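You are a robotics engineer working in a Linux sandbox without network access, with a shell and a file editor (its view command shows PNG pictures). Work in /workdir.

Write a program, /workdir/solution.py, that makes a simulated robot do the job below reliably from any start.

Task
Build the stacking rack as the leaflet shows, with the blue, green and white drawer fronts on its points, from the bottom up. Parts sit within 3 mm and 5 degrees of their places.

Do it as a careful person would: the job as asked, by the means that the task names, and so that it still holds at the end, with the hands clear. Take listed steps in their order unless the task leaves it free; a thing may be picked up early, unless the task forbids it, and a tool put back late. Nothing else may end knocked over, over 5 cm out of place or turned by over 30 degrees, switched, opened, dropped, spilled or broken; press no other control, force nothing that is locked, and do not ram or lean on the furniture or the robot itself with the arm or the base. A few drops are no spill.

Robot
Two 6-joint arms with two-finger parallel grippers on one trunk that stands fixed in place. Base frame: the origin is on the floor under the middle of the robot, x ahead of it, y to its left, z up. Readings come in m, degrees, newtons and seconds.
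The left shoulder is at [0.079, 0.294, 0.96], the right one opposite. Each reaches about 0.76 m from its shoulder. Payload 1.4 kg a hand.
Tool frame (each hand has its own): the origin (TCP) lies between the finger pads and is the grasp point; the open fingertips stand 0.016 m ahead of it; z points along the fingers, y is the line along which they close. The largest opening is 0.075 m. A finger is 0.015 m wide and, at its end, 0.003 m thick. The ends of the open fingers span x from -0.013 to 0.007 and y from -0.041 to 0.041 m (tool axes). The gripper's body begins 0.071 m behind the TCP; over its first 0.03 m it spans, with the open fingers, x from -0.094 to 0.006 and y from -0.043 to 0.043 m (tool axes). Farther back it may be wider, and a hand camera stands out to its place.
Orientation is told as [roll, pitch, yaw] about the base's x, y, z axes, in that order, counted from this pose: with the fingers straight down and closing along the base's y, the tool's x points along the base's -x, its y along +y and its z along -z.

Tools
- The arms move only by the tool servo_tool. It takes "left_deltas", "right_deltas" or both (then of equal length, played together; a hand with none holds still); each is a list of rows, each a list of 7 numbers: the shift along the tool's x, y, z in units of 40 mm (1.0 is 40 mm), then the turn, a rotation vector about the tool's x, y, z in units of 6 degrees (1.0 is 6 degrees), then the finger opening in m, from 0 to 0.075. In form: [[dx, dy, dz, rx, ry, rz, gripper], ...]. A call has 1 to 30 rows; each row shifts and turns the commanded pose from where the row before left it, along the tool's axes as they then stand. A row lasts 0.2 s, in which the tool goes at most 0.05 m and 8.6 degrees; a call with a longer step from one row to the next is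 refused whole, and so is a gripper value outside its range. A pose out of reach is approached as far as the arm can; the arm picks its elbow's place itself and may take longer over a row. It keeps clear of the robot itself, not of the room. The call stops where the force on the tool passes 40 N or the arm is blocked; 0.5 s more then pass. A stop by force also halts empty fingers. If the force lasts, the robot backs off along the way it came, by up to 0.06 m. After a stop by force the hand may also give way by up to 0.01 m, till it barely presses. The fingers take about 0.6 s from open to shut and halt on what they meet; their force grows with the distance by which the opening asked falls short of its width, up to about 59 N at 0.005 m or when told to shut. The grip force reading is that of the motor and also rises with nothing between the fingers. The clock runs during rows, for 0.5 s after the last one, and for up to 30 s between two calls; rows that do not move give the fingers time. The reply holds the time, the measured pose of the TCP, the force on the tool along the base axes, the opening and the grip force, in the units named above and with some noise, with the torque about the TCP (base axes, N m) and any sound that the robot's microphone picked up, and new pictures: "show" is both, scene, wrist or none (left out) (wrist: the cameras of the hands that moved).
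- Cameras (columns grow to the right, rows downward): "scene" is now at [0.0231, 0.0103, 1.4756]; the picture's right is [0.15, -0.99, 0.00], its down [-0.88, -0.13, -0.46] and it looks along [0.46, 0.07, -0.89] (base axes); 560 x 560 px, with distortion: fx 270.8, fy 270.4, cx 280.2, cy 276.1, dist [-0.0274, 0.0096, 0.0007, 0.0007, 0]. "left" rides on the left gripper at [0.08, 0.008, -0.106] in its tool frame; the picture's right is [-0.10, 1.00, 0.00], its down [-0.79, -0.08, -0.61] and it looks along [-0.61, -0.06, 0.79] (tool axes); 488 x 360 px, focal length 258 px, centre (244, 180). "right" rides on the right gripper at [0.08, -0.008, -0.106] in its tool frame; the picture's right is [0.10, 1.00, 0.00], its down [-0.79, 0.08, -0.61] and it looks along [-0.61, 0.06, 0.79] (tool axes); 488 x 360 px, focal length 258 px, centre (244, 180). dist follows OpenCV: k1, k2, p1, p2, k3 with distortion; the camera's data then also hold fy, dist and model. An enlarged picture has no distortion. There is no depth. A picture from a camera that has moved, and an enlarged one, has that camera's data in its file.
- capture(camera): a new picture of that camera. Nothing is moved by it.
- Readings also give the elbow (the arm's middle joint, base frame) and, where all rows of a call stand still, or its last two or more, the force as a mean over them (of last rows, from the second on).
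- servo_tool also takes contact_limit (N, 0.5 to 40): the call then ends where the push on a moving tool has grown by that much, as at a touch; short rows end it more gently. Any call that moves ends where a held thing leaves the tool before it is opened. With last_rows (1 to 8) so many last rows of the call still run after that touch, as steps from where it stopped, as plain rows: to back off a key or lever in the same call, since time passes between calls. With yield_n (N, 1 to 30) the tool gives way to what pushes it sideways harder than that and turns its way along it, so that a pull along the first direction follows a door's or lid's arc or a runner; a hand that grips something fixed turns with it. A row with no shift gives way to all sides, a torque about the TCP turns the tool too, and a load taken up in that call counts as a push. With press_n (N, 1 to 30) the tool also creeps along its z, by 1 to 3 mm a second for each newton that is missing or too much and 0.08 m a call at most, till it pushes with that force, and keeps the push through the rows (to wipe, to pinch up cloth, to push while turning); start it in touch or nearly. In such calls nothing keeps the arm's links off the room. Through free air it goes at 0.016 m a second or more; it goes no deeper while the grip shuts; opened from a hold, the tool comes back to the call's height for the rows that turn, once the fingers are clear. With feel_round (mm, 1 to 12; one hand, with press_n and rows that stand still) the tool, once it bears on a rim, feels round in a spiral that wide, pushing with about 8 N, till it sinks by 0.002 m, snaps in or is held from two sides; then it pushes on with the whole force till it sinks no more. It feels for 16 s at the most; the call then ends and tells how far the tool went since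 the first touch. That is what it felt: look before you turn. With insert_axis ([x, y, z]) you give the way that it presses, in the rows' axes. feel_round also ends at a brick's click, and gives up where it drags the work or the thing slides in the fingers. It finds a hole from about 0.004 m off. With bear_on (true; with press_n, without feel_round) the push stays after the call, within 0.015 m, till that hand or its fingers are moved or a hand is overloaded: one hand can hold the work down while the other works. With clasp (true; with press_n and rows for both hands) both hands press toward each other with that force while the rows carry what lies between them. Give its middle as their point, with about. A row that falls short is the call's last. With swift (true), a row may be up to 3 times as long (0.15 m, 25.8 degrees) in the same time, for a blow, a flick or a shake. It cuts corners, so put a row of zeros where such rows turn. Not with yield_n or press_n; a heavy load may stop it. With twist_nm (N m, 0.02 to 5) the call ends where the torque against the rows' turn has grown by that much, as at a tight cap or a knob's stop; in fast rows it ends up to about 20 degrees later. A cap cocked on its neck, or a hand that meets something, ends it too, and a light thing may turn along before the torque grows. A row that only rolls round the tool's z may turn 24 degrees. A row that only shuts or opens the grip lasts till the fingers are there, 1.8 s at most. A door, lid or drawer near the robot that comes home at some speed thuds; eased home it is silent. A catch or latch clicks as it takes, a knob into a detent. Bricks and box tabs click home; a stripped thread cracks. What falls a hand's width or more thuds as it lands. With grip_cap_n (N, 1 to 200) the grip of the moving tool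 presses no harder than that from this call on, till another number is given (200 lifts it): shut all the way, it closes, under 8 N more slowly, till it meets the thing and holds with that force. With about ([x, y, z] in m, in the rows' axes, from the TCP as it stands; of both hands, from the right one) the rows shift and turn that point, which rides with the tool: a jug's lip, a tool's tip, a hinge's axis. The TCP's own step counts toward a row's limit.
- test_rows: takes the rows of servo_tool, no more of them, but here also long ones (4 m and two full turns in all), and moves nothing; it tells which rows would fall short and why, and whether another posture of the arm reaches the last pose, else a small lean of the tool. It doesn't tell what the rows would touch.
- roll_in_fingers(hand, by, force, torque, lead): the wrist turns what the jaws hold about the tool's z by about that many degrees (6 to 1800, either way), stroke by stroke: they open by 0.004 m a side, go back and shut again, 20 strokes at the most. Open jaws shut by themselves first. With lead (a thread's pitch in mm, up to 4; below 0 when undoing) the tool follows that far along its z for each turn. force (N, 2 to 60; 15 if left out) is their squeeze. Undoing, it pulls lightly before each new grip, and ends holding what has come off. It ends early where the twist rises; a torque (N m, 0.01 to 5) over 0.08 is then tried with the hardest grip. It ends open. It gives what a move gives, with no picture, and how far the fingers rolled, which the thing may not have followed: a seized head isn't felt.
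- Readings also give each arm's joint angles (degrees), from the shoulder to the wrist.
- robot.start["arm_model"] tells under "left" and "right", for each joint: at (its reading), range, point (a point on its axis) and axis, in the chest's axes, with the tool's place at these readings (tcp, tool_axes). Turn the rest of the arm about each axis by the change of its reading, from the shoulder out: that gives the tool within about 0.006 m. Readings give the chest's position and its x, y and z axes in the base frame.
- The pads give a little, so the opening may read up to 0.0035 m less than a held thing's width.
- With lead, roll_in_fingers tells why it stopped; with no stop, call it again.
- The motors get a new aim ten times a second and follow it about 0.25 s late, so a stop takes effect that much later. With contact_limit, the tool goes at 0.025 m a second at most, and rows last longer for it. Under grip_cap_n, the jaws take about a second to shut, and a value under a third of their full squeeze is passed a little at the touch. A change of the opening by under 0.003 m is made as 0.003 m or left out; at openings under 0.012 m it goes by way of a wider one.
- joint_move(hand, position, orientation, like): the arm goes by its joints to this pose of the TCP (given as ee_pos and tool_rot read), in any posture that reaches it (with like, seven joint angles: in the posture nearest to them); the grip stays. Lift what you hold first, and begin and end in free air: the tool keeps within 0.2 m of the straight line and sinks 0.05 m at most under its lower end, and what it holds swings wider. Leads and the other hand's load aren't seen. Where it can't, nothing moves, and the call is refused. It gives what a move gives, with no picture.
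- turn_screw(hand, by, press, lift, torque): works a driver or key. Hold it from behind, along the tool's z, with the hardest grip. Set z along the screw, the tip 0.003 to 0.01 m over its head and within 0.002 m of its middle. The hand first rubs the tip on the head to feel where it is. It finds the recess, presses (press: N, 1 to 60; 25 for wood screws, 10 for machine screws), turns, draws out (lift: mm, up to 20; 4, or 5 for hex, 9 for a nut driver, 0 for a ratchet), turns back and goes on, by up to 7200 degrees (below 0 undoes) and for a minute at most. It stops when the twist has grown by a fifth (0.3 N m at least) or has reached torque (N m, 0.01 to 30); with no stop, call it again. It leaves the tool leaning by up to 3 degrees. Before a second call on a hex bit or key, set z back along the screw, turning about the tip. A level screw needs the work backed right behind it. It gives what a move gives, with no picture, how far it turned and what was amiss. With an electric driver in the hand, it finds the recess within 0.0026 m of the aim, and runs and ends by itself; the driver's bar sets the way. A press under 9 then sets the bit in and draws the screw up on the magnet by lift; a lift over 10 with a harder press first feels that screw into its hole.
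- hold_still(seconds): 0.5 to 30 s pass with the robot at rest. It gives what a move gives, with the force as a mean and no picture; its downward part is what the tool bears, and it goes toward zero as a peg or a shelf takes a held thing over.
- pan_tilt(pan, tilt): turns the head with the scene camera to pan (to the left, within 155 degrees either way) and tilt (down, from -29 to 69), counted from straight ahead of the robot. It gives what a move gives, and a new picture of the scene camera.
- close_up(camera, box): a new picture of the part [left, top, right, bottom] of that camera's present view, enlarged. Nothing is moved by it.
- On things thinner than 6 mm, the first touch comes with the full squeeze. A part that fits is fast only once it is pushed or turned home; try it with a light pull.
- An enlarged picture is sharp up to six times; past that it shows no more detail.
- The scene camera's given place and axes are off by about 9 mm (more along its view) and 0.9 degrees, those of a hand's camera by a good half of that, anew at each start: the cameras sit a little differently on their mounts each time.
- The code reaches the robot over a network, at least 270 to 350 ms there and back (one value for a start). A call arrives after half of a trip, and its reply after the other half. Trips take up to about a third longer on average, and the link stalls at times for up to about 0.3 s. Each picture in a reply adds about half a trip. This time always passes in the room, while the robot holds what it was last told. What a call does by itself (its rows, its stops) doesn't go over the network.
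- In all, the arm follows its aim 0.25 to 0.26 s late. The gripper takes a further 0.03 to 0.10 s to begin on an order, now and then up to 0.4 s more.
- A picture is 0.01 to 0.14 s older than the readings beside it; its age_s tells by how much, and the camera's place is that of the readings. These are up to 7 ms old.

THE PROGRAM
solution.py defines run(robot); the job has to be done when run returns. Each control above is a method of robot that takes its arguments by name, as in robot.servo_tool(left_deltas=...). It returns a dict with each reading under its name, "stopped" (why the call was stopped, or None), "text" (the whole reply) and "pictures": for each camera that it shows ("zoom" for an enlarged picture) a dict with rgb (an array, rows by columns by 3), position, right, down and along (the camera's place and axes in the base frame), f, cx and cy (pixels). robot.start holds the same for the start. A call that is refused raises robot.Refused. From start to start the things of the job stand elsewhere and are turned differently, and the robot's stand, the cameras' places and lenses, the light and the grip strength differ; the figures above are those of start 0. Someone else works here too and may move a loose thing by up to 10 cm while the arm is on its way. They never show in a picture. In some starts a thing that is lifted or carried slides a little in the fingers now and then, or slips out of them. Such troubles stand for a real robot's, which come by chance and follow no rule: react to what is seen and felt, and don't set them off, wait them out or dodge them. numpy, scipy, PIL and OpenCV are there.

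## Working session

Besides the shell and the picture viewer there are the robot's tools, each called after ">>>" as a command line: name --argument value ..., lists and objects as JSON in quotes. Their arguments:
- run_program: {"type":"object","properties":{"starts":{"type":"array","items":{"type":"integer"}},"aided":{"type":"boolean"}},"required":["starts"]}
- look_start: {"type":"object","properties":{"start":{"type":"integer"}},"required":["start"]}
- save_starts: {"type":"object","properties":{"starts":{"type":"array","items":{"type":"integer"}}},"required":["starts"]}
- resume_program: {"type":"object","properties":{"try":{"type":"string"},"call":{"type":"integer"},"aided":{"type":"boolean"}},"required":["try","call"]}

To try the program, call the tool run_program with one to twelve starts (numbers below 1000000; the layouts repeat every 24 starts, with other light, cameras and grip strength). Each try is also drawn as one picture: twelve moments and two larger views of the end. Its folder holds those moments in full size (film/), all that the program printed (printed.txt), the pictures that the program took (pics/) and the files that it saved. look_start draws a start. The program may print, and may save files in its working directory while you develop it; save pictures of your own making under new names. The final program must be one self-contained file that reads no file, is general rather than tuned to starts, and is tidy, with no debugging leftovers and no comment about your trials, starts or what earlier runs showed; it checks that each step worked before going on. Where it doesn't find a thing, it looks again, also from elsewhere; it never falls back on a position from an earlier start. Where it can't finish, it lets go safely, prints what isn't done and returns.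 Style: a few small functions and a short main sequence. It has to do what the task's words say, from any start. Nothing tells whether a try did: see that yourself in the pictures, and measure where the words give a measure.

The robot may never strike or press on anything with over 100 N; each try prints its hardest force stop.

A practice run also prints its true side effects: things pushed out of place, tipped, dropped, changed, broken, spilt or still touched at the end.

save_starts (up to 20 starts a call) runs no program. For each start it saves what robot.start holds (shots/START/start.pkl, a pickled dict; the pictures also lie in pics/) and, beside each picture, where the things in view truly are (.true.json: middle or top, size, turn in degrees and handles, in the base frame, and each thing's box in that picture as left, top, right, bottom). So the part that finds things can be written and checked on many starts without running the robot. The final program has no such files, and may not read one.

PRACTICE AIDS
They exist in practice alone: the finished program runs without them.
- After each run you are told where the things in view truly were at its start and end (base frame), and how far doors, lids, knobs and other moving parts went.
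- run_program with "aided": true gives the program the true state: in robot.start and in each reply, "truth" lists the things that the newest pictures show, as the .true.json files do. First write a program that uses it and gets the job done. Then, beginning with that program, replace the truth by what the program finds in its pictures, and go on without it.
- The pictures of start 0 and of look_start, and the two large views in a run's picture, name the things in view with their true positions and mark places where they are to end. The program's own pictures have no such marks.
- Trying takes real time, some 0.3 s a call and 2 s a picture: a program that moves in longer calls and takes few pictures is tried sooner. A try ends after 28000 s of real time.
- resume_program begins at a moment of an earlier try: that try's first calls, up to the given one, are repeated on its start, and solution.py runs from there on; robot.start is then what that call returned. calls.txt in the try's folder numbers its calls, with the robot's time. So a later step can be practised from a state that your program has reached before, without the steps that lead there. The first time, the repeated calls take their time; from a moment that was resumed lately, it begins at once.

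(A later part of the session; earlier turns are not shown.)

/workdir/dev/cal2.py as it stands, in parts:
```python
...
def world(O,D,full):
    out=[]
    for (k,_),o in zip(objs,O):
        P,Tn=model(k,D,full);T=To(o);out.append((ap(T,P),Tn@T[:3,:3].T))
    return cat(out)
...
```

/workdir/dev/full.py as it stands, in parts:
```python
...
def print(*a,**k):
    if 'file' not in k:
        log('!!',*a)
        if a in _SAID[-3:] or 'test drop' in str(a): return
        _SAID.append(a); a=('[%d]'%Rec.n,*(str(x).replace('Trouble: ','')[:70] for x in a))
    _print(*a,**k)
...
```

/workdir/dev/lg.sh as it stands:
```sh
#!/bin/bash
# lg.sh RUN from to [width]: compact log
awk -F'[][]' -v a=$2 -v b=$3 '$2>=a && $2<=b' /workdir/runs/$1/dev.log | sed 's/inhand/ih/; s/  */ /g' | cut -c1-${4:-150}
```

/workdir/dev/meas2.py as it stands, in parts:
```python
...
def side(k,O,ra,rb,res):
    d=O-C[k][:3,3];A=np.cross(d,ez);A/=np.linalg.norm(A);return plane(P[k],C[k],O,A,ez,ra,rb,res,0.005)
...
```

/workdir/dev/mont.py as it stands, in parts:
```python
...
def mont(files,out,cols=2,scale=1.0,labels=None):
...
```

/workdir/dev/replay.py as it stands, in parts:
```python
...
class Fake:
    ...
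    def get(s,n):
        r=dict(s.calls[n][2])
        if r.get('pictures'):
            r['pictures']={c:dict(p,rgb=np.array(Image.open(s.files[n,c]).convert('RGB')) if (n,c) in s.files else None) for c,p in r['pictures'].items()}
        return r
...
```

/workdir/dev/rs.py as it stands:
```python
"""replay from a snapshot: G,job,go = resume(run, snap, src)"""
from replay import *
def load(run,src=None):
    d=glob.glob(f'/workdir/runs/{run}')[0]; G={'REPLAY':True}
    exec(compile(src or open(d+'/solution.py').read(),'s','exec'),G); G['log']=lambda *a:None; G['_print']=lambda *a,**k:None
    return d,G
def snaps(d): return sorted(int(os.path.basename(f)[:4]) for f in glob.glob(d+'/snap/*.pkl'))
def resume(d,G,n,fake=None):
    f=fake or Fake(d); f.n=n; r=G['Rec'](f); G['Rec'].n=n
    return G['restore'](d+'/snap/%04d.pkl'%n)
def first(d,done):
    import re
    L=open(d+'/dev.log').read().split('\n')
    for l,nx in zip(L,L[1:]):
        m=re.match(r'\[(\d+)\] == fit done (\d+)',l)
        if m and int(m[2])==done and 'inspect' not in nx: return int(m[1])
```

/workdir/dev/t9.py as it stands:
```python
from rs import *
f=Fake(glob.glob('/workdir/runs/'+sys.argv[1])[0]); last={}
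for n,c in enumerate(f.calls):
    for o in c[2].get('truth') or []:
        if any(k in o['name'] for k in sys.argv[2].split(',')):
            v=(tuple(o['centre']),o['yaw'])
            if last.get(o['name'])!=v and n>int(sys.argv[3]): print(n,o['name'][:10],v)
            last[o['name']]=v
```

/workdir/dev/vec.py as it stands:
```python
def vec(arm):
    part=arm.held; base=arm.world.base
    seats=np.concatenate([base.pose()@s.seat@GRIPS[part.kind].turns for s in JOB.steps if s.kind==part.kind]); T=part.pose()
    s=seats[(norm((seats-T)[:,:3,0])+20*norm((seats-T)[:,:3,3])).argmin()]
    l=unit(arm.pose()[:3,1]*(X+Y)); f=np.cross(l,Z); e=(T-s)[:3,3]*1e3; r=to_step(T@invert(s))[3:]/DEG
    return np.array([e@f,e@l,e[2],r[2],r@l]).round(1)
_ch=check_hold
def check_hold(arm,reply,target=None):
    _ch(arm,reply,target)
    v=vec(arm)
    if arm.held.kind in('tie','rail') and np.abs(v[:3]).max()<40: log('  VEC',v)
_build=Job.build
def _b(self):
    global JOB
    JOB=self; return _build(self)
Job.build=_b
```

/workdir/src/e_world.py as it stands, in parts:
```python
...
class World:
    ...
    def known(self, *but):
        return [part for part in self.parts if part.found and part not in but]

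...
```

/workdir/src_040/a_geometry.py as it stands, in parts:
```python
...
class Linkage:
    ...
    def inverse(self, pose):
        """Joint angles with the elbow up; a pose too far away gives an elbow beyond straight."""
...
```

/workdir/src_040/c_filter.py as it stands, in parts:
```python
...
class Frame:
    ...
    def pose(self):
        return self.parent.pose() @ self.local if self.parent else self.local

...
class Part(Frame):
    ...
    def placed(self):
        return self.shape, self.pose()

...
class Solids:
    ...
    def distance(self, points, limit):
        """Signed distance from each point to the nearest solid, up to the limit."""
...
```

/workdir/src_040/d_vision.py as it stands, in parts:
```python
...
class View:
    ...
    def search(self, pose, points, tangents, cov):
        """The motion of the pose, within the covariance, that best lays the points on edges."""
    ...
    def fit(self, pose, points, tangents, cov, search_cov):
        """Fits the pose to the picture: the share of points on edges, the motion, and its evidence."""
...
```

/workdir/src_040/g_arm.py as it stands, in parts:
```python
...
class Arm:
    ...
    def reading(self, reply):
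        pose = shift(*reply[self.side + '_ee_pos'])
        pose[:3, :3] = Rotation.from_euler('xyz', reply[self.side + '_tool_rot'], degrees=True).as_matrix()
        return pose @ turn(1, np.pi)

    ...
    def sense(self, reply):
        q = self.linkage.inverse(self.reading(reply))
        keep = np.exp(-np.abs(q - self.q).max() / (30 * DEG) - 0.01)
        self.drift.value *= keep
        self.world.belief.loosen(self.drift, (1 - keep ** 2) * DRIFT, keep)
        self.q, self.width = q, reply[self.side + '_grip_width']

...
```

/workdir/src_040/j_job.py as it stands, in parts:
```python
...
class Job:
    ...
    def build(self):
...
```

```bash
cd /workdir/dev; cat > t10.py <<'E'
"""t10.py RUN a b: the arm's nearest ball to each part, call by call"""
from rs import *
a,b=int(sys.argv[2]),int(sys.argv[3]); d,G=load(sys.argv[1]); os.environ['UPTO']=str(b)
A=G['Arm']; sense=A.sense; nF=2*len(G['FINGER']); nH=nF+len(G['HAND'])
def s(arm,reply):
    sense(arm,reply); n=G['Rec'].n
    if n<a: return
    balls=arm.balls(arm.q,arm.width); out=[]
    for p in arm.world.known(arm.held):
        g=G['Solids']([p.placed()]).distance(balls[:,:3],.07)-balls[:,3]; i=g.argmin()
        if g[i]<.02: out.append('%s %.0f %s'%(G['tag'](p),g[i]*1000,'fing' if i<nF else 'hand%d'%(i-nF) if i<nH else 'link%d'%(i-nH)))
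    P=arm.pose(); print(n,arm.side[0],P[:3,3].round(3),'z',P[:3,2].round(2),'F',reply[arm.side+'_force'],out)
A.sense=s
job=resume(d,G,max(s for s in snaps(d) if s<=a)); G['JOB']=job
try: job.build()
except End: pass
E
python3 t10.py 041_start328 452 476;  python3 - <<'E'
import sys; sys.path.insert(0,'/workdir/dev')
from rs import *
f=Fake('/workdir/runs/041_start328'); ns=[459,461,462,463,465,471]
mont([f.get(n)['pictures']['left']['rgb'] for n in ns],'/workdir/v/a.png',3,1,ns)
E
```

```text
452 l [0.61 0.26 0.87] z [ 0.42  0.27 -0.87] F [2.8, -0.6, 1.2] []
453 l [0.61 0.26 0.84] z [ 0.41  0.26 -0.87] F [0.2, 0.5, 0.0] ['gr2 18 hand38']
454 l [0.61 0.26 0.84] z [ 0.41  0.26 -0.87] F [0.0, 0.0, 0.4] ['gr2 18 hand38']
455 l [0.6  0.25 0.79] z [ 0.43  0.26 -0.86] F [-0.2, 0.0, -0.1] ['gr2 -2 hand38', 'ra10 13 fing', 'ra11 16 hand18']
456 l [0.61 0.26 0.77] z [ 0.43  0.26 -0.86] F [4.9, -1.1, -0.3] ['gr2 11 hand38', 'ra10 7 fing', 'ra11 18 hand38']
457 l [0.61 0.26 0.77] z [ 0.43  0.26 -0.86] F [0.5, 0.1, -0.4] ['gr2 11 hand38', 'ra10 -1 fing', 'ra11 19 hand38']
458 l [0.61 0.26 0.8 ] z [ 0.42  0.26 -0.87] F [0.6, -0.3, -1.9] ['gr2 -3 hand38']
459 l [0.61 0.26 0.8 ] z [ 0.42  0.26 -0.87] F [-0.4, 0.3, -0.7] ['gr2 -3 hand38']
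460 l [0.48 0.51 0.81] z [ 0.78  0.   -0.62] F [-1.7, -1.1, 0.9] ['gr2 1 hand37']
461 l [0.48 0.51 0.81] z [ 0.78  0.   -0.62] F [-0.9, -2.0, 0.6] ['gr2 1 hand37']
462 l [0.48 0.51 0.78] z [ 0.79  0.11 -0.61] F [-0.7, 0.0, 1.1] ['bl1 5 hand38', 'gr2 14 hand37', 'ra7 8 hand37', 'po13 16 hand37']
463 l [0.48 0.51 0.77] z [ 0.81  0.09 -0.57] F [-3.3, -0.3, 7.9] ['bl1 -3 hand38', 'ra7 12 hand37', 'po13 14 hand37']
DIVERGED at 464 servo_tool servo_tool
```

View /workdir/v/a.png

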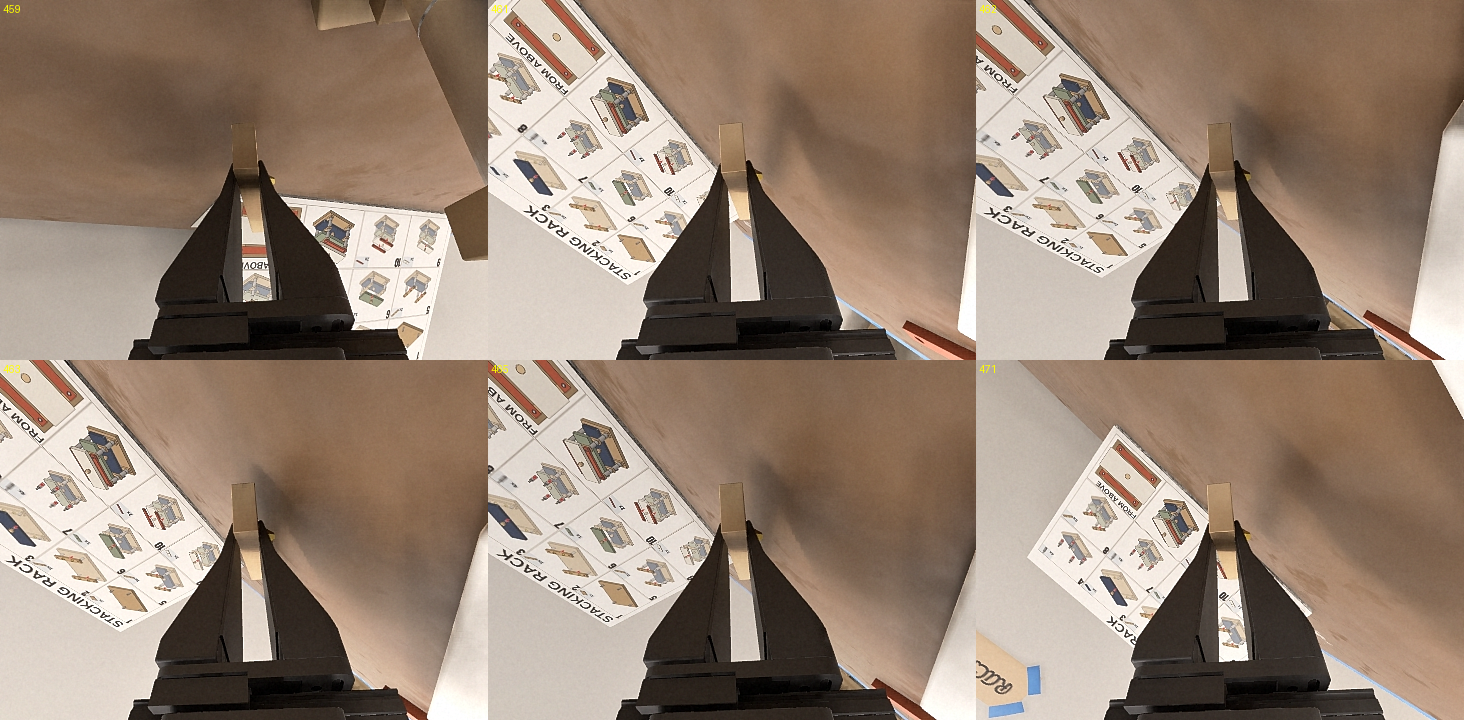

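```bash
cd /workdir/dev; cat > t11.py <<'E'
"""nearest approach of the hand's body to fitted parts, from snapshots and readings"""
from rs import *
allg=[]
for d in sorted(glob.glob('/workdir/runs/'+sys.argv[1])):
    d,G=load(os.path.basename(d)); f=Fake(d); r=G['Rec'](f); S=snaps(d); nF=2*len(G['FINGER']); nH=nF+len(G['HAND']); out=[]
    for a,b in zip(S,S[1:]):
        job=G['restore'](d+'/snap/%04d.pkl'%a); fit=[p for p in job.world.known() if p.step or p is job.base]; best=(1,)
        sol={p:G['Solids']([p.placed()]) for p in fit}
        for n in range(a+1,b+1):
            name,k,rep=f.calls[n]
            if name!='servo_tool': continue
            arm=job.arms['right_deltas' in k]; q=arm.linkage.inverse(arm.reading(rep)); balls=arm.balls(q,.03)[nF:]
            for p,s in sol.items():
                g=s.distance(balls[:,:3],.07)-balls[:,3]; best=min(best,(g.min(),n,G['tag'](p),g.argmin()))
        allg.append(best[0])
        if best[0]<.008: out.append('[%d]%s %.0f b%d'%(best[1],best[2],best[0]*1000,best[3]))
    print(os.path.basename(d),*out,flush=True)
print(np.histogram(np.array(allg)*1000,[-20,0,3,6,10,15,20,30,2000])[0])
E
python3 t11.py '04[01]*' > /tmp/a.txt & python3 t11.py '03[89]*'; wait; cat /tmp/a.txt; ./sm.sh '041*324'
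```

```text
038_start264 [466]ra10 2 b0
038_start265
038_start266 [140]ba0 8 b37
038_start267
038_start268
038_start269
038_start270
038_start271 [485]ra7 7 b23
038_start272
038_start273 [232]ra7 5 b38
038_start274 [240]ra8 8 b38
038_start275
039_start12
039_start13
039_start14 [384]ra10 8 b38
039_start15
039_start16
039_start17 [51]ba0 8 b38 [453]wh3 5 b5
[  0   1   2  10   6  16  29 562]
040_start290
040_start292
040_start294
040_start296
040_start298 [544]gr2 7 b18
040_start345 [231]ra9 6 b36
040_start36 [505]wh3 6 b22
040_start37 [430]ra8 2 b38
040_start38 [542]gr2 7 b23
040_start39 [690]gr2 -0 b4
040_start40 [334]gr2 7 b37
040_start41 [51]ba0 7 b38 [490]gr2 4 b5
041_start312
041_start313
041_start314 [149]ba0 4 b38
041_start315 [342]gr2 7 b38
041_start316
041_start317
041_start324 [837]ra7 3 b18
041_start325
041_start326
041_start328 [467]gr2 -14 b37
041_start329 [52]ba0 7 b38
041_start39
[  2   2   3  14  16  25  40 759]
=== 041_start324
[30]L:ti4 >.. [45]DRAG [-0.07 -0.    0.  ] -35  [45]L:ba0 S [78]L:ra11 >.......... [96]L:ra10 >......... S [119]L:bl1 [125]STOP/SOUND stopped in ro..held thing left the tool; the commanded pose  [126]!! left arm fell short: stopped in row 7 (left hand): held thing left tool; commanded pose S <bl1 0.99/72 table [0.49 0.61 0.74] tilt 0> [135]L:bl1 >... S {bl1 [2.7 0.6] true [2.7 0.7]} [156]L:bl1 >........ S {bl1 [-0.5 -0. ] true [-1.4 -0.3]} [185]L:po16 >.... [202]L:po15 >..... [219]L:po17 >... [233]L:po12 >..... S {bl1 [-0.4 -0.1] true [-1.4 -0.4]} [257]L:ra8 >............ [277]L:ra9s >........ S {bl1 [-0.5 -0.1] true [-1.4 -0.3]} [299]L:gr2 >....... S {gr2 [0.3 -0.9] true [0.2 -1.3]} [328]L:po14 >..... [349]L:po13 >.... [368]R:po18 >..... [386]R:po19 >...... S {gr2 [-0.4 -0.8] true [-0.6 -0.8]} [412]L:ra6s >......... [430]R:ra7 >..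 [447]L:ra7 >......... S {gr2 [-0.7 -0.9] true [-0.6 -0.8]} [472]L:wh3 >..... S {wh3 [0.3 1.1] true [-1.1 0.7]} [495]L:ti4 >.......... [513]!! tie does not sit right. S.. [521]PRESS TI4 ......... [530]L:wh3 >.................. [573]!! white front does not go home. >.................. [611]!! white front does not go home. >.................. [649]!! white front does not go home. >.................. [687]!! white front does not go home. >.................. [725]!! white front does not go home. >.................. [763]!! white front does not go home. >.................. [801]!! white front does not go home. >.. S <ti4 0.91/71 table [0.62 0.07 0.74] tilt 0> [818]L:wh3 >.... [833]L:ti5 <ti5 0.94/35 lean [0.29 0.19 0.76] tilt 105> [836]!! tie lies otherwise than it seemed. S <ti5 0.90/63 table [0.31 0.19 0.74] tilt 0> [845]R:ti4 >........ S {wh3 [0.6 2.9] true [-2.1 -1. ]} [876]L:wh3 >.... [892]L:ti5 >... [909]L:ti5 >....... S {wh3 [-0.2 -1.1] true [-1.  0.7]} [931]!! The rack is built. END calls 931 cpu 105
```

```bash
cd /workdir/dev; ./lg.sh 041_start324 499 548 200; python3 t9.py 041_start324 white,base 480 | head -20; python3 - <<'E'
import sys; sys.path.insert(0,'/workdir/dev')
from rs import *
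f=Fake('/workdir/runs/041_start324'); ns=[n for n in range(505,545) if 'left' in (f.calls[n][2].get('pictures') or {})]; print(ns)
ns=[ns[i] for i in np.linspace(0,len(ns)-1,12).astype(int)]
mont([f.get(n)['pictures']['left']['rgb'] for n in ns],'/workdir/v/a.png',4,1,ns)
E
```

```text
[499] see cam0.2mm/0.20 ba0:0.93 po12:0.73 bl1:0.82 ra8:0.89 ra10:0.79 po16:0.93 *ti4:0.86
[503] see cam0.6mm/0.09 po12:0.85 ba0:0.97 bl1:0.86 ra10:0.80 ra8:0.97 po16:0.94 gr2:0.94 ra9:0.76 *ti4:0.93 ih [-0.1 -0.1 -0.1 -0.2 0.3 0.3]
[503] >> put ti4 [0.53 0.23 0.92] t=1150
[505] see cam1.0mm/0.19 wh3:0.98 po18:0.87 po16:0.94 ra7:0.80 po14:0.87 ra8:0.85 ra11:0.68 po13:0.83 *ti4:0.92 ih [-0. -0. -0.1 -0.1 -0. 0. ]
[505] VEC [ 2.1 -23.2 28.5 0.4 0.1]
[506] see cam1.0mm/0.15 wh3:0.94 ra7:0.88 po13:0.85 *ti4:0.93 ih [ 0. -0. 0.1 -0.1 -0. 0. ]
[506] VEC [-0.5 2.5 17.5 0.1 0.3]
[506] misfit 2.8 17.9
[507] see cam0.6mm/0.15 wh3:0.94 bl1:0.96 po13:0.81 ra7:0.83 *ti4:0.93 ih [ 0. -0. 0. -0.1 -0. -0. ]
[507] VEC [ 1.2 0.2 25.7 0.2 -0.3]
[507] misfit 1.3 26.1
[508] see cam2.1mm/0.66 wh3:0.97 bl1:0.98 ra7:0.63 po13:0.85 *ti4:0.93 ih [ 0. -0. 0. -0.1 -0. 0. ]
[508] VEC [-1.1 -0.8 19. 0. 0.3]
[508] misfit 1.3 19.4
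[509] see cam0.5mm/0.25 wh3:0.96 bl1:0.98 ra7:0.58 po13:0.83 *ti4:0.93 ih [ 0. -0. -0. -0. -0. 0.]
[509] VEC [ 0.8 -0.6 22.5 0.1 -0. ]
[509] misfit 1.1 22.6
[510] see cam1.5mm/0.69 wh3:0.97 bl1:0.99 ra7:0.78 po13:0.88 *ti4:0.93 ih [-0.1 -0. -0. -0. 0. 0.1]
[510] VEC [ 0. 0.1 10.5 0.2 -0.3]
[510] misfit 0.3 10.9
[510] misfit 0.3 10.9
[510] misfit 0.3 10.9
[510] misfit 0.3 10.9
[510] misfit 0.3 10.9
[510] >> release width 23.0 t=1170
[513] see cam2.5mm/0.81 wh3:0.94 bl1:0.93 gr2:0.72 po13:0.86 ra6:0.70 *ti4:0.94
[513] misfit 1.4 14.0
[513] !! Trouble: the tie does not sit right.
[514] == survey done 17
[521] see cam0.2mm/0.01 ti5:0.89 wh3:0.95 ba0:0.92 po19:0.85 ra7:0.95 po13:0.84 ra9:0.87 gr2:0.96 ra10:0.89 ra6:0.93 bl1:0.95 po17:0.87 po18:0.87 po12:0.93 ra8:0.86 po15:0.88 po14:0.63 ra11:0.67 *ti4:
[521] == fit done 17
[521] misfit 0.9 13.9
[521] misfit 0.9 13.9
[521] >> press ti4 t=0
[523] see cam1.6mm/0.28 wh3:0.94 *ti4:0.90
[524] see cam0.8mm/0.12 wh3:0.92 *ti4:0.92
[526] misfit 2.1 15.0
[530] see cam0.9mm/0.17 wh3:0.95 po14:0.85 *ti4:0.67
[530] == fit done 17
[530] misfit 7.2 -17.3
[530] misfit 7.2 -17.3
[530] misfit 125.0 -17.5
[530] misfit 125.0 -17.5
[530] == fit done 16
[530] misfit 7.2 -17.3
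[530] misfit 7.2 -17.3
[530] misfit 125.0 -17.5
[530] misfit 125.0 -17.5
[530] >> clasp left wh3 cost 0.6 skew 0 pitch 34 at [0.49 0.29 0.93] grip [ 0. 0. 39.] head 90 t=1207
[532] see cam0.5mm/0.18 po14:0.80 po18:0.88 *wh3:0.96
[533] see cam0.4mm/0.13 *wh3:0.96
[537] see cam1.5mm/0.20 ra7:0.81 gr2:0.96 ra6:0.84 po18:0.77 *wh3:0.98 ih [-0.1 1.3 -0.1 0.2 0.1 0. ]
[537] >> put wh3 [0.52 0.01 0.74] t=1223
[539] see cam0.0mm/0.00 *wh3:0.95 ih [ 0. 0. 0. -0. -0. -0.]
[540] see cam0.0mm/0.00 *wh3:0.99 ih [ 0. 0. 0. -0. -0. -0.]
[540] misfit 0.9 19.6
[541] see cam0.0mm/0.00 *wh3:1.00 ih [ 0. -0.1 0. -0.2 0. -0. ]
[541] misfit 8.9 11.4
[541] misfit 8.9 11.4
[543] see cam0.0mm/0.00 *wh3:1.00 ih [ 0. -0. -0. -0. 0. -0.]
[545] see cam0.0mm/0.00 *wh3:0.96 ih [ 0. -0.1 -0. -0. 0. -0. ]
[546] see cam0.0mm/0.00 *wh3:1.00 ih [ 0. 0. -0. -0. 0. -0.]
[546] misfit 0.3 18.7
[547] see cam0.0mm/0.00 *wh3:1.00 ih [ 0. 0. 0. -0. 0. -0.]
[547] misfit 8.7 11.5
[547] misfit 8.7 11.5
488 white slab ((0.489, 0.285, 0.951), -150.0)
523 white slab ((0.489, 0.286, 0.951), -150.0)
525 white slab ((0.49, 0.286, 0.951), -150.0)
526 white slab ((0.489, 0.286, 0.951), -150.0)
537 white slab ((0.485, 0.285, 0.989), -150.0)
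538 white slab ((0.51, 0.01, 0.805), -119.0)
540 white slab ((0.512, 0.008, 0.778), -118.0)
541 white slab ((0.521, 0.004, 0.772), -118.0)
542 white slab ((0.518, 0.006, 0.776), -118.0)
543 white slab ((0.518, 0.006, 0.777), -118.0)
544 white slab ((0.511, 0.01, 0.799), -118.0)
546 white slab ((0.513, 0.008, 0.778), -118.0)
547 white slab ((0.52, 0.003, 0.772), -118.0)
548 white slab ((0.517, 0.005, 0.775), -118.0)
550 white slab ((0.51, 0.01, 0.8), -118.0)
551 white slab ((0.51, 0.009, 0.8), -118.0)
552 white slab ((0.513, 0.008, 0.777), -118.0)
553 white slab ((0.521, 0.003, 0.772), -118.0)
554 white slab ((0.517, 0.006, 0.776), -118.0)
556 white slab ((0.51, 0.01, 0.798), -118.0)
[505, 506, 507, 508, 509, 510, 513, 523, 524, 530, 532, 533, 537, 539, 540, 541, 543]Exception ignored on flushing sys.stdout:
BrokenPipeError: [Errno 32] Broken pipe
```

View /workdir/v/a.png

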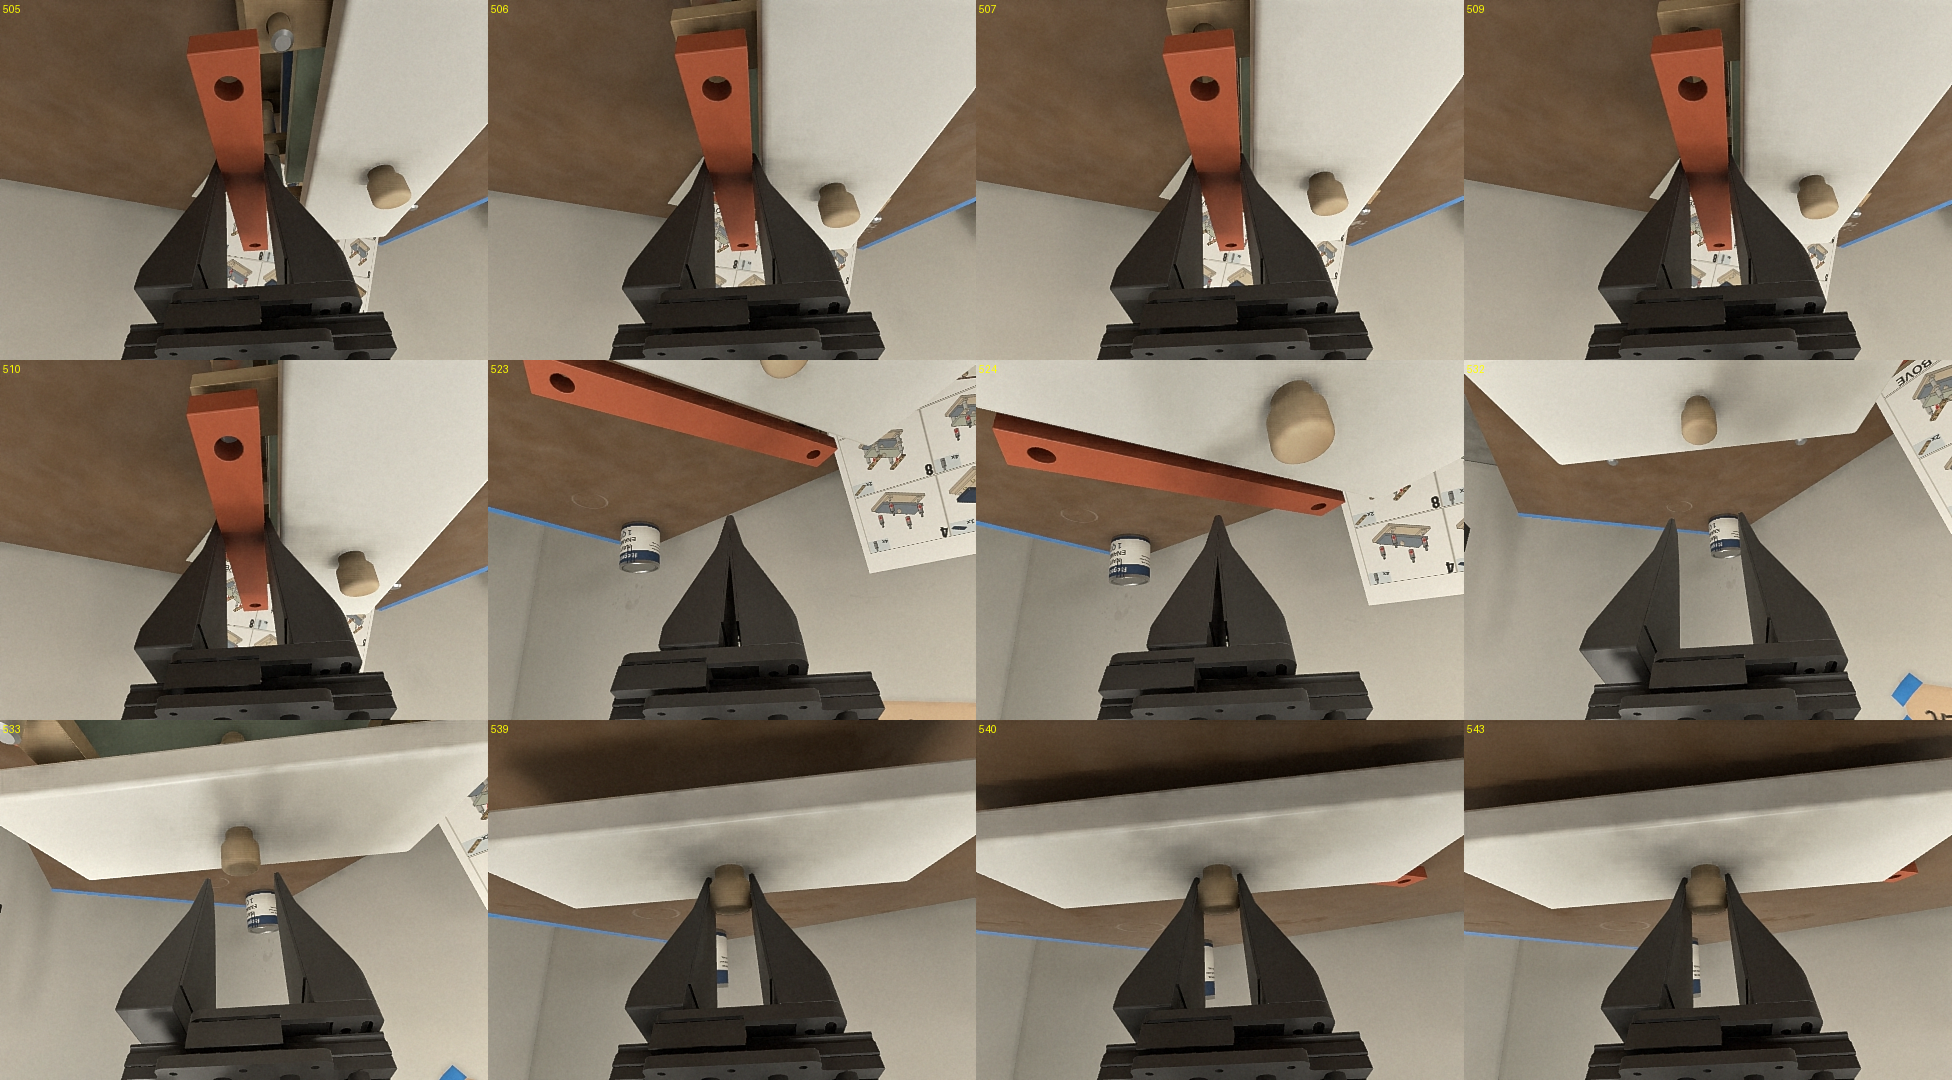

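```bash
cd /workdir/dev; cat > t12.py <<'E'
from rs import *
f=Fake(glob.glob('/workdir/runs/'+sys.argv[1])[0]); base=None
want=set(map(int,sys.argv[2:]))
for n,c in enumerate(f.calls):
    t=c[2].get('truth') or []
    for o in t:
        if 'base' in o['name']: base=o
    if n in want:
        a=np.radians(base['yaw']); R=np.array([[np.cos(a),-np.sin(a),0],[np.sin(a),np.cos(a),0],[0,0,1]])
        print(n,base['centre'],base['yaw'])
        for o in t:
            p=(np.array(o['centre'])-base['centre'])@R*1000
            if p[2]>100: print('   ',o['name'][:12],p.round(1),round(o['yaw']-base['yaw'],1),o['tilt'])
E
python3 t12.py 041_start324 505 510 513 524 526 530;  sed -n 1,60p ../src/b_shapes.py | head -5; grep -n "SHAPES = " -A22 ../src/b_shapes.py
```

```text
505 [0.49, 0.285, 0.764] -150.0
    rack post [ 85.   65.2 127. ] 93.0 0
    green slab f [  0.5   0.9 113. ] 0.0 0
    rack post [-85.3  64.3 127. ] 82.0 0
    rack post [-84.5 -64.4 127. ] 194.0 0
    pointed rail [-85.6  -0.2 155. ] 0.0 0
    pointed rail [ 86.1   1.1 155. ] 181.0 0
510 [0.49, 0.285, 0.764] -150.0
    rack post [ 85.   65.2 127. ] 93.0 0
    green slab f [  0.5   0.9 113. ] 0.0 0
    rack post [-85.3  64.3 127. ] 82.0 0
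    rack post [-84.5 -64.4 127. ] 194.0 0
    pointed rail [-85.6  -0.2 155. ] 0.0 0
    pointed rail [ 86.1   1.1 155. ] 181.0 0
513 [0.49, 0.285, 0.764] -150.0
    rack post [ 85.   65.2 127. ] 93.0 0
    green slab f [  0.5   0.9 113. ] 0.0 0
    rack post [-85.3  64.3 127. ] 82.0 0
    rack post [-84.5 -64.4 127. ] 194.0 0
    pointed rail [-85.6  -0.2 155. ] 0.0 0
    pointed rail [ 85.6   0.2 155. ] 180.0 0
524 [0.49, 0.285, 0.764] -150.0
    rack post [ 85.   65.2 127. ] 93.0 0
    green slab f [  0.5   0.9 113. ] 0.0 0
    rack post [-85.3  64.3 127. ] 82.0 0
    pointed rail [-85.6  -0.2 155. ] 0.0 0
    pointed rail [ 85.6   0.2 155. ] 180.0 0
    white slab f [  0.4  -1.4 187. ] 0.0 0
526 [0.49, 0.285, 0.764] -150.0
    rack post [ 85.   65.2 127. ] 93.0 0
    green slab f [  0.5   0.9 113. ] 0.0 0
    rack post [-85.3  64.3 127. ] 82.0 0
    pointed rail [-85.6  -0.2 155. ] 0.0 0
    pointed rail [ 85.6   0.2 155. ] 180.0 0
    white slab f [  0.4  -1.4 187. ] 0.0 0
530 [0.49, 0.285, 0.764] -150.0
    rack post [ 84.5  64.4 127. ] 93.0 0
    green slab f [  0.5   0.9 113. ] 0.0 0
    rack post [-85.8  63.4 127. ] 82.0 0
    pointed rail [-85.6  -0.2 155. ] 0.0 0
    pointed rail [ 85.6   0.2 155. ] 180.0 0
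    white slab f [  0.4  -1.4 187. ] 0.0 0


# ---------------------------------------------------------------- the parts' shapes (mm)
# An edge is sampled in rows of: point, tangent, the normals of its two faces, and a radius that
# is not zero only where it is the outline of a round surface, whose place depends on the view.
86:SHAPES = {
87-    'base': Shape([slab(230, 176, 20), *(rod(x, y, 20, 48, 5) for x, y in PINS)],
88-                  [*rounded(slab_edges(230, 176, 20, 2), 2),
89-                   *(edge for x, y in PINS for edge in pin_edges(x, y, 20, 48))]),
90-    'rail': Shape([slab(158, 26, 12), *(rod(x, 0, 12, 22, 5) for x in POINTS)],
91-                  [*slab_edges(158, 26, 12), *hole_edges(-64), *hole_edges(64),
92-                   *(edge for x in POINTS for edge in point_edges(x))]),
93-    'tie': Shape([slab(200, 25, 12)], [*slab_edges(200, 25, 12), *hole_edges(-85), *hole_edges(85)]),
94-    'post': Shape([rod(0, 0, 0, 62, 11), rod(0, 0, 62, 90, 5)],
95-                  [*barrel_edges(0, 0, 0, 62, 11), ring_edge(0, 0, 0, 11, -90, 0), ring_edge(0, 0, 19, 11, 0, 0),
96-                   ring_edge(0, 0, 62, 11, 0, 90), *pin_edges(0, 0, 62, 90)]),
97-    'front': Shape([slab(240, 90, 18), rod(0, 0, 18, 42, 11)],
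98-                   [*rounded(slab_edges(240, 90, 18, 2), 2), *rounded([ring_edge(0, 0, 38.2, 7.9, 0, 90)], 3),
99-                    *barrel_edges(0, 0, 29, 39, 10.9), ring_edge(0, 0, 18, 8, 0, 0)]),
100-}
101-TIPPED = {'rail': [tipped(0, angle, 6, height)
102-                   for angle, height in ((90, 13), (-90, 13), (138.5, 13), (-138.5, 13), (180, 16))],
103-          'tie': [tipped(0, 90, 6, 12.5)], 'post': [tipped(1, angle, 31, 11) for angle in (90, -90)]}
```

```bash
cd /workdir/dev; SC=1.6 COLS=2 python3 rv.py 041_start324 505 508 510 513
```

```text
(no output)
```

View /workdir/v/a.png

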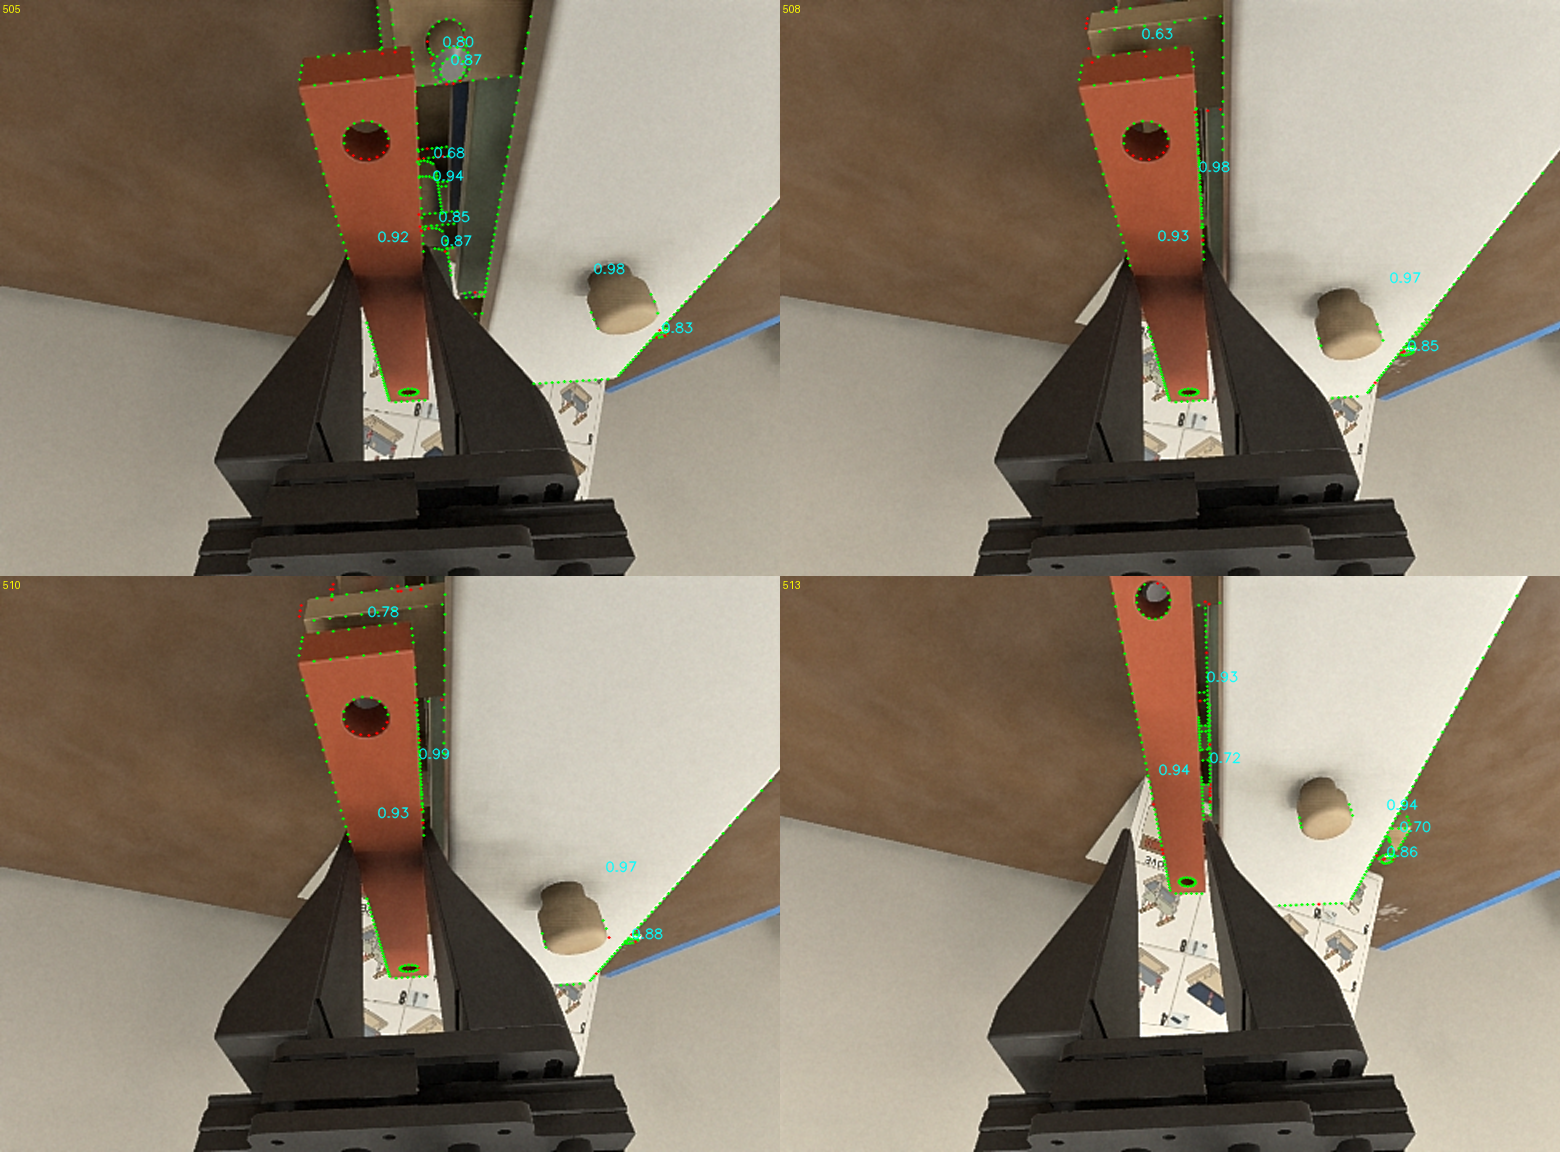

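```bash
cd /workdir/dev; cat > t13.py <<'E'
import glob,re,sys,numpy as np
for pat in ('038','039','040','041'):
    C={}
    for f in glob.glob('/workdir/runs/%s*/dev.log'%pat):
        kind=None
        for l in open(f):
            m=re.search(r'>> put (\w\w)\d+ \[.* ([0-9.]+) *\]',l)
            if m: kind=m[1] if float(m[2])>.755 else None; k=0
            if '>> release' in l or '!!' in l: kind=None
            m=re.search(r'see cam([0-9.]+)mm/([0-9.]+)',l)
            if m and kind:
                k+=1
                if k>2: C.setdefault(kind,[]).append(float(m[2]))
    print(pat,*['%s n%d %s'%(k,len(v),np.percentile(v,[50,90,97]).round(2)) for k,v in sorted(C.items()) if k in('ti','ra','po','wh')])
E
python3 t13.py; cat > t14.py <<'E'
from rs import *
a,b=int(sys.argv[2]),int(sys.argv[3]); os.environ['UPTO']=str(b)
src=(''.join(open(f).read() for f in sorted(glob.glob('/workdir/%s/*.py'%sys.argv[4]))))+''.join(open(f).read() for f in('hooks.py','full.py','vec.py'))
d,G=load(sys.argv[1],src); G['log']=lambda *x:G['Rec'].n>=a and print(G['Rec'].n,*[str(y)[:110] for y in x])
V=G['View']; fit=V.fit; U=np.array([.001]*3+[np.pi/180]*3)
def spy(s,pose,points,tangents,cov,scov):
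    o=fit(s,pose,points,tangents,cov,scov)
    if G['Rec'].n in eval(os.environ.get('AT','()')): print('     ',len(points),'%.2f'%o[0],(o[1]/U).round(1),'sd',(np.sqrt(np.diag(cov))/U).round(1))
    return o
V.fit=spy
job=resume(d,G,max(s for s in snaps(d) if s<=a)); G['JOB']=job
try: job.build()
except End: pass
E
AT=508,510 python3 t14.py 041_start324 505 513 src | grep -v misfit;  AT=508, python3 t14.py 041_start324 505 513 src_040 | grep -v misfit
```

```text
038 po n193 [0.08 0.16 0.22] ra n288 [0.09 0.18 0.29] ti n92 [0.1  0.25 0.38] wh n72 [0.1  0.23 0.47]
039 po n87 [0.09 0.14 0.18] ra n120 [0.08 0.17 0.25] ti n54 [0.1  0.48 0.88] wh n36 [0.08 0.23 0.29]
040 po n198 [0.09 0.16 0.21] ra n268 [0.08 0.18 0.35] ti n115 [0.11 0.34 0.61] wh n60 [0.08 0.17 0.22]
041 po n189 [0.08 0.17 0.21] ra n229 [0.08 0.16 0.2 ] ti n109 [0.09 0.22 0.46] wh n54 [0.08 0.22 0.29]
505   see cam1.0mm/0.19 wh3:0.98 po18:0.87 po16:0.94 ra7:0.80 po14:0.87 ra8:0.85 ra11:0.68 po13:0.83 *ti4:0.92 inhand [-0.  -0.  -0.1 -0.1 -0.   0. ]
505   VEC [  2.1 -23.2  28.5   0.4   0.1]
506   see cam1.0mm/0.15 wh3:0.94 ra7:0.88 po13:0.85 *ti4:0.93 inhand [ 0.  -0.   0.1 -0.1 -0.   0. ]
506   VEC [-0.5  2.5 17.5  0.1  0.3]
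507   see cam0.6mm/0.15 wh3:0.94 bl1:0.96 po13:0.81 ra7:0.83 *ti4:0.93 inhand [ 0.  -0.   0.  -0.1 -0.  -0. ]
507   VEC [ 1.2  0.2 25.7  0.2 -0.3]
      133 0.78 [ 0.4 -0.5  0.6 -0.1 -0.1 -0. ] sd [0.6 0.5 0.4 0.1 0.1 0.1]
      133 0.88 [ 0.8 -0.4  0.5 -0.6 -0.2 -0.1] sd [5.2 4.7 4.  0.7 1.  0.8]
      41 0.72 [-0.9  1.  -2.3 -0.2  0.3  0.5] sd [0.9 1.1 1.1 0.4 0.2 0.4]
      41 0.69 [-1.1  0.8 -2.  -0.4  0.2  0.4] sd [3.3 3.3 1.1 0.4 0.2 1.4]
      64 0.97 [-0.1 -0.2  0.5  0.  -0.1 -0.1] sd [0.7 0.5 1.  0.3 0.3 0.3]
      29 0.98 [-0.3 -1.5  0.5 -0.4  0.  -0.2] sd [0.5 0.7 0.3 0.2 0.1 0.1]
      21 0.63 [ 0.1 -0.1 -0.1 -0.  -0.  -0. ] sd [0.2 0.4 0.3 0.2 0.1 0.1]
      19 0.85 [ 0.  -0.   0.1 -0.   0.   0. ] sd [0.2 0.4 0.2 0.1 0.1 0.2]
      112 0.93 [ 0.  -0.   0.  -0.1 -0.   0. ] sd [0.5 0.2 0.5 0.7 0.3 0.2]
508   see cam2.1mm/0.66 wh3:0.97 bl1:0.98 ra7:0.63 po13:0.85 *ti4:0.93 inhand [ 0.  -0.   0.  -0.1 -0.   0. ]
508   VEC [-1.1 -0.8 19.   0.   0.3]
509   see cam0.5mm/0.25 wh3:0.96 bl1:0.98 ra7:0.58 po13:0.83 *ti4:0.93 inhand [ 0. -0. -0. -0. -0.  0.]
509   VEC [ 0.8 -0.6 22.5  0.1 -0. ]
      132 0.79 [ 1.2 -0.9  0.7 -0.3 -0.3  0. ] sd [1.  0.9 0.8 0.1 0.2 0.2]
      132 0.89 [ 1.1 -0.8  0.5 -0.6 -0.3  0. ] sd [5.2 4.7 4.1 0.7 1.  0.8]
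      40 0.87 [ 0.2  1.6 -1.1  0.4  0.1 -0. ] sd [0.9 1.  1.1 0.4 0.2 0.3]
      64 0.97 [-0.1 -0.1 -0.1  0.1  0.   0.2] sd [0.7 0.5 0.9 0.3 0.3 0.3]
      28 0.99 [-0.2 -2.   0.7 -0.6 -0.  -0.2] sd [0.5 0.8 0.3 0.3 0.1 0.1]
      24 0.78 [-0.  0.  0. -0. -0. -0.] sd [0.2 0.4 0.3 0.2 0.1 0.1]
      18 0.88 [ 0.1  0.2 -0.1  0.   0.   0.1] sd [0.2 0.4 0.3 0.1 0.1 0.2]
      113 0.93 [-0.1 -0.  -0.  -0.   0.   0.1] sd [0.5 0.2 0.5 0.6 0.3 0.2]
510   see cam1.5mm/0.69 wh3:0.97 bl1:0.99 ra7:0.78 po13:0.88 *ti4:0.93 inhand [-0.1 -0.  -0.  -0.   0.   0.1]
510   VEC [ 0.   0.1 10.5  0.2 -0.3]
510 >> release width 23.0 t=1170
513   see cam2.5mm/0.81 wh3:0.94 bl1:0.93 gr2:0.72 po13:0.86 ra6:0.70 *ti4:0.94
513 !! Trouble: the tie does not sit right.
505   see cam1.0mm/0.18 wh3:0.98 po18:0.87 po16:0.94 ra7:0.80 po14:0.87 ra8:0.85 ra11:0.68 po13:0.83 *ti4:0.92 inhand [-0.  -0.  -0.1 -0.1 -0.   0. ]
505   VEC [  2.1 -23.2  28.5   0.4   0.1]
506   see cam1.0mm/0.15 wh3:0.94 ra7:0.88 po13:0.85 *ti4:0.93 inhand [ 0.  -0.   0.1 -0.1 -0.   0. ]
506   VEC [-0.5  2.6 17.5  0.1  0.3]
507   see cam0.6mm/0.15 wh3:0.94 bl1:0.96 po13:0.81 ra7:0.83 *ti4:0.93 inhand [ 0.  -0.   0.  -0.1 -0.  -0. ]
507   VEC [ 1.2  0.2 25.7  0.2 -0.3]
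      133 0.84 [-0.3 -0.   0.6 -0.   0.4 -0.1] sd [0.5 0.5 0.4 0.2 0.1 0.1]
      41 0.73 [ 0.4 -0.3 -0.2  0.  -0.  -0. ] sd [0.4 0.4 0.4 0.1 0.1 0.1]
      41 0.76 [ 0.9 -0.5 -0.1  0.1  0.  -0.2] sd [3.8 3.1 0.4 0.1 0.1 1.4]
      63 0.97 [-0.   0.2 -0.   0.   0.  -0. ] sd [0.4 0.3 0.4 0.1 0.1 0.1]
      29 0.94 [-0.3 -1.5  0.7 -0.3  0.  -0.2] sd [0.4 0.3 0.2 0.1 0.1 0.1]
      21 0.48 [ 0.  -0.1 -0.  -0.   0.   0. ] sd [0.1 0.3 0.2 0.1 0.1 0.1]
      19 0.84 [ 0.1  0.2 -0.2  0.   0.   0.1] sd [0.2 0.3 0.2 0.1 0.1 0.2]
      113 0.93 [ 0.  -0.   0.  -0.1 -0.   0. ] sd [0.5 0.2 0.5 0.7 0.3 0.2]
508   see cam1.2mm/0.33 wh3:0.97 bl1:0.94 ra7:0.48 po13:0.84 *ti4:0.93 inhand [-0.  -0.   0.  -0.1 -0.   0. ]
508   VEC [-0.4 -0.3 19.3  0.   0.3]
509   see cam0.9mm/0.35 wh3:0.96 bl1:0.97 ra7:0.53 po13:0.79 *ti4:0.93 inhand [-0. -0.  0. -0. -0.  0.]
509   VEC [ 1.  -0.3 22.7  0.2 -0.1]
510   see cam1.3mm/0.59 wh3:0.96 bl1:0.98 ra7:0.74 po13:0.77 *ti4:0.93 inhand [-0.1 -0.  -0.  -0.   0.1  0.1]
510   VEC [ 0.   0.4 10.7  0.2 -0.4]
510 >> release width 23.0 t=1170
513   see cam7.0mm/1.65 wh3:0.93 bl1:0.98 ra6:0.54 gr2:0.64 po13:0.62 po14:0.46 po18:0.44 *ti4:0.88
513 !! Trouble: the tie does not sit right.
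```

```bash
cd /workdir/dev; for d in ../runs/0[234]*; do if grep -q ">> press" $d/dev.log 2>/dev/null; then echo "== $(basename $d)"; grep -n -B12 -A14 ">> press" $d/dev.log | grep "misfit\|press\|clasp\|!!\|release" | sed 's/^[0-9]*[-:]//; s/  */ /g' | cut -c1-34 | uniq | tr '\n' ';'; echo; fi; done 2>&1 | cut -c1-520 | tail -40; grep -c ">> put ti.* 0.92" ../runs/0{38,39,40,41}*/dev.log | awk -F: '{s+=$2} END {print s}'
```

```text
== 029_start223
[534] misfit 0.7 12.6;[534] >> press ti4 t=0;[540] misfit 1.1 11.3;[544] misfit 0.2 1.2;[544] >> clasp left wh3 cost 0.3 s;
== 041_start324
[510] misfit 0.3 10.9;[510] >> release width 23.0 t=1170;[513] misfit 1.4 14.0;[513] !! Trouble: the tie does not;[521] misfit 0.9 13.9;[521] >> press ti4 t=0;[526] misfit 2.1 15.0;[530] misfit 7.2 -17.3;[530] misfit 125.0 -17.5;[530] misfit 7.2 -17.3;[530] misfit 125.0 -17.5;
86
```

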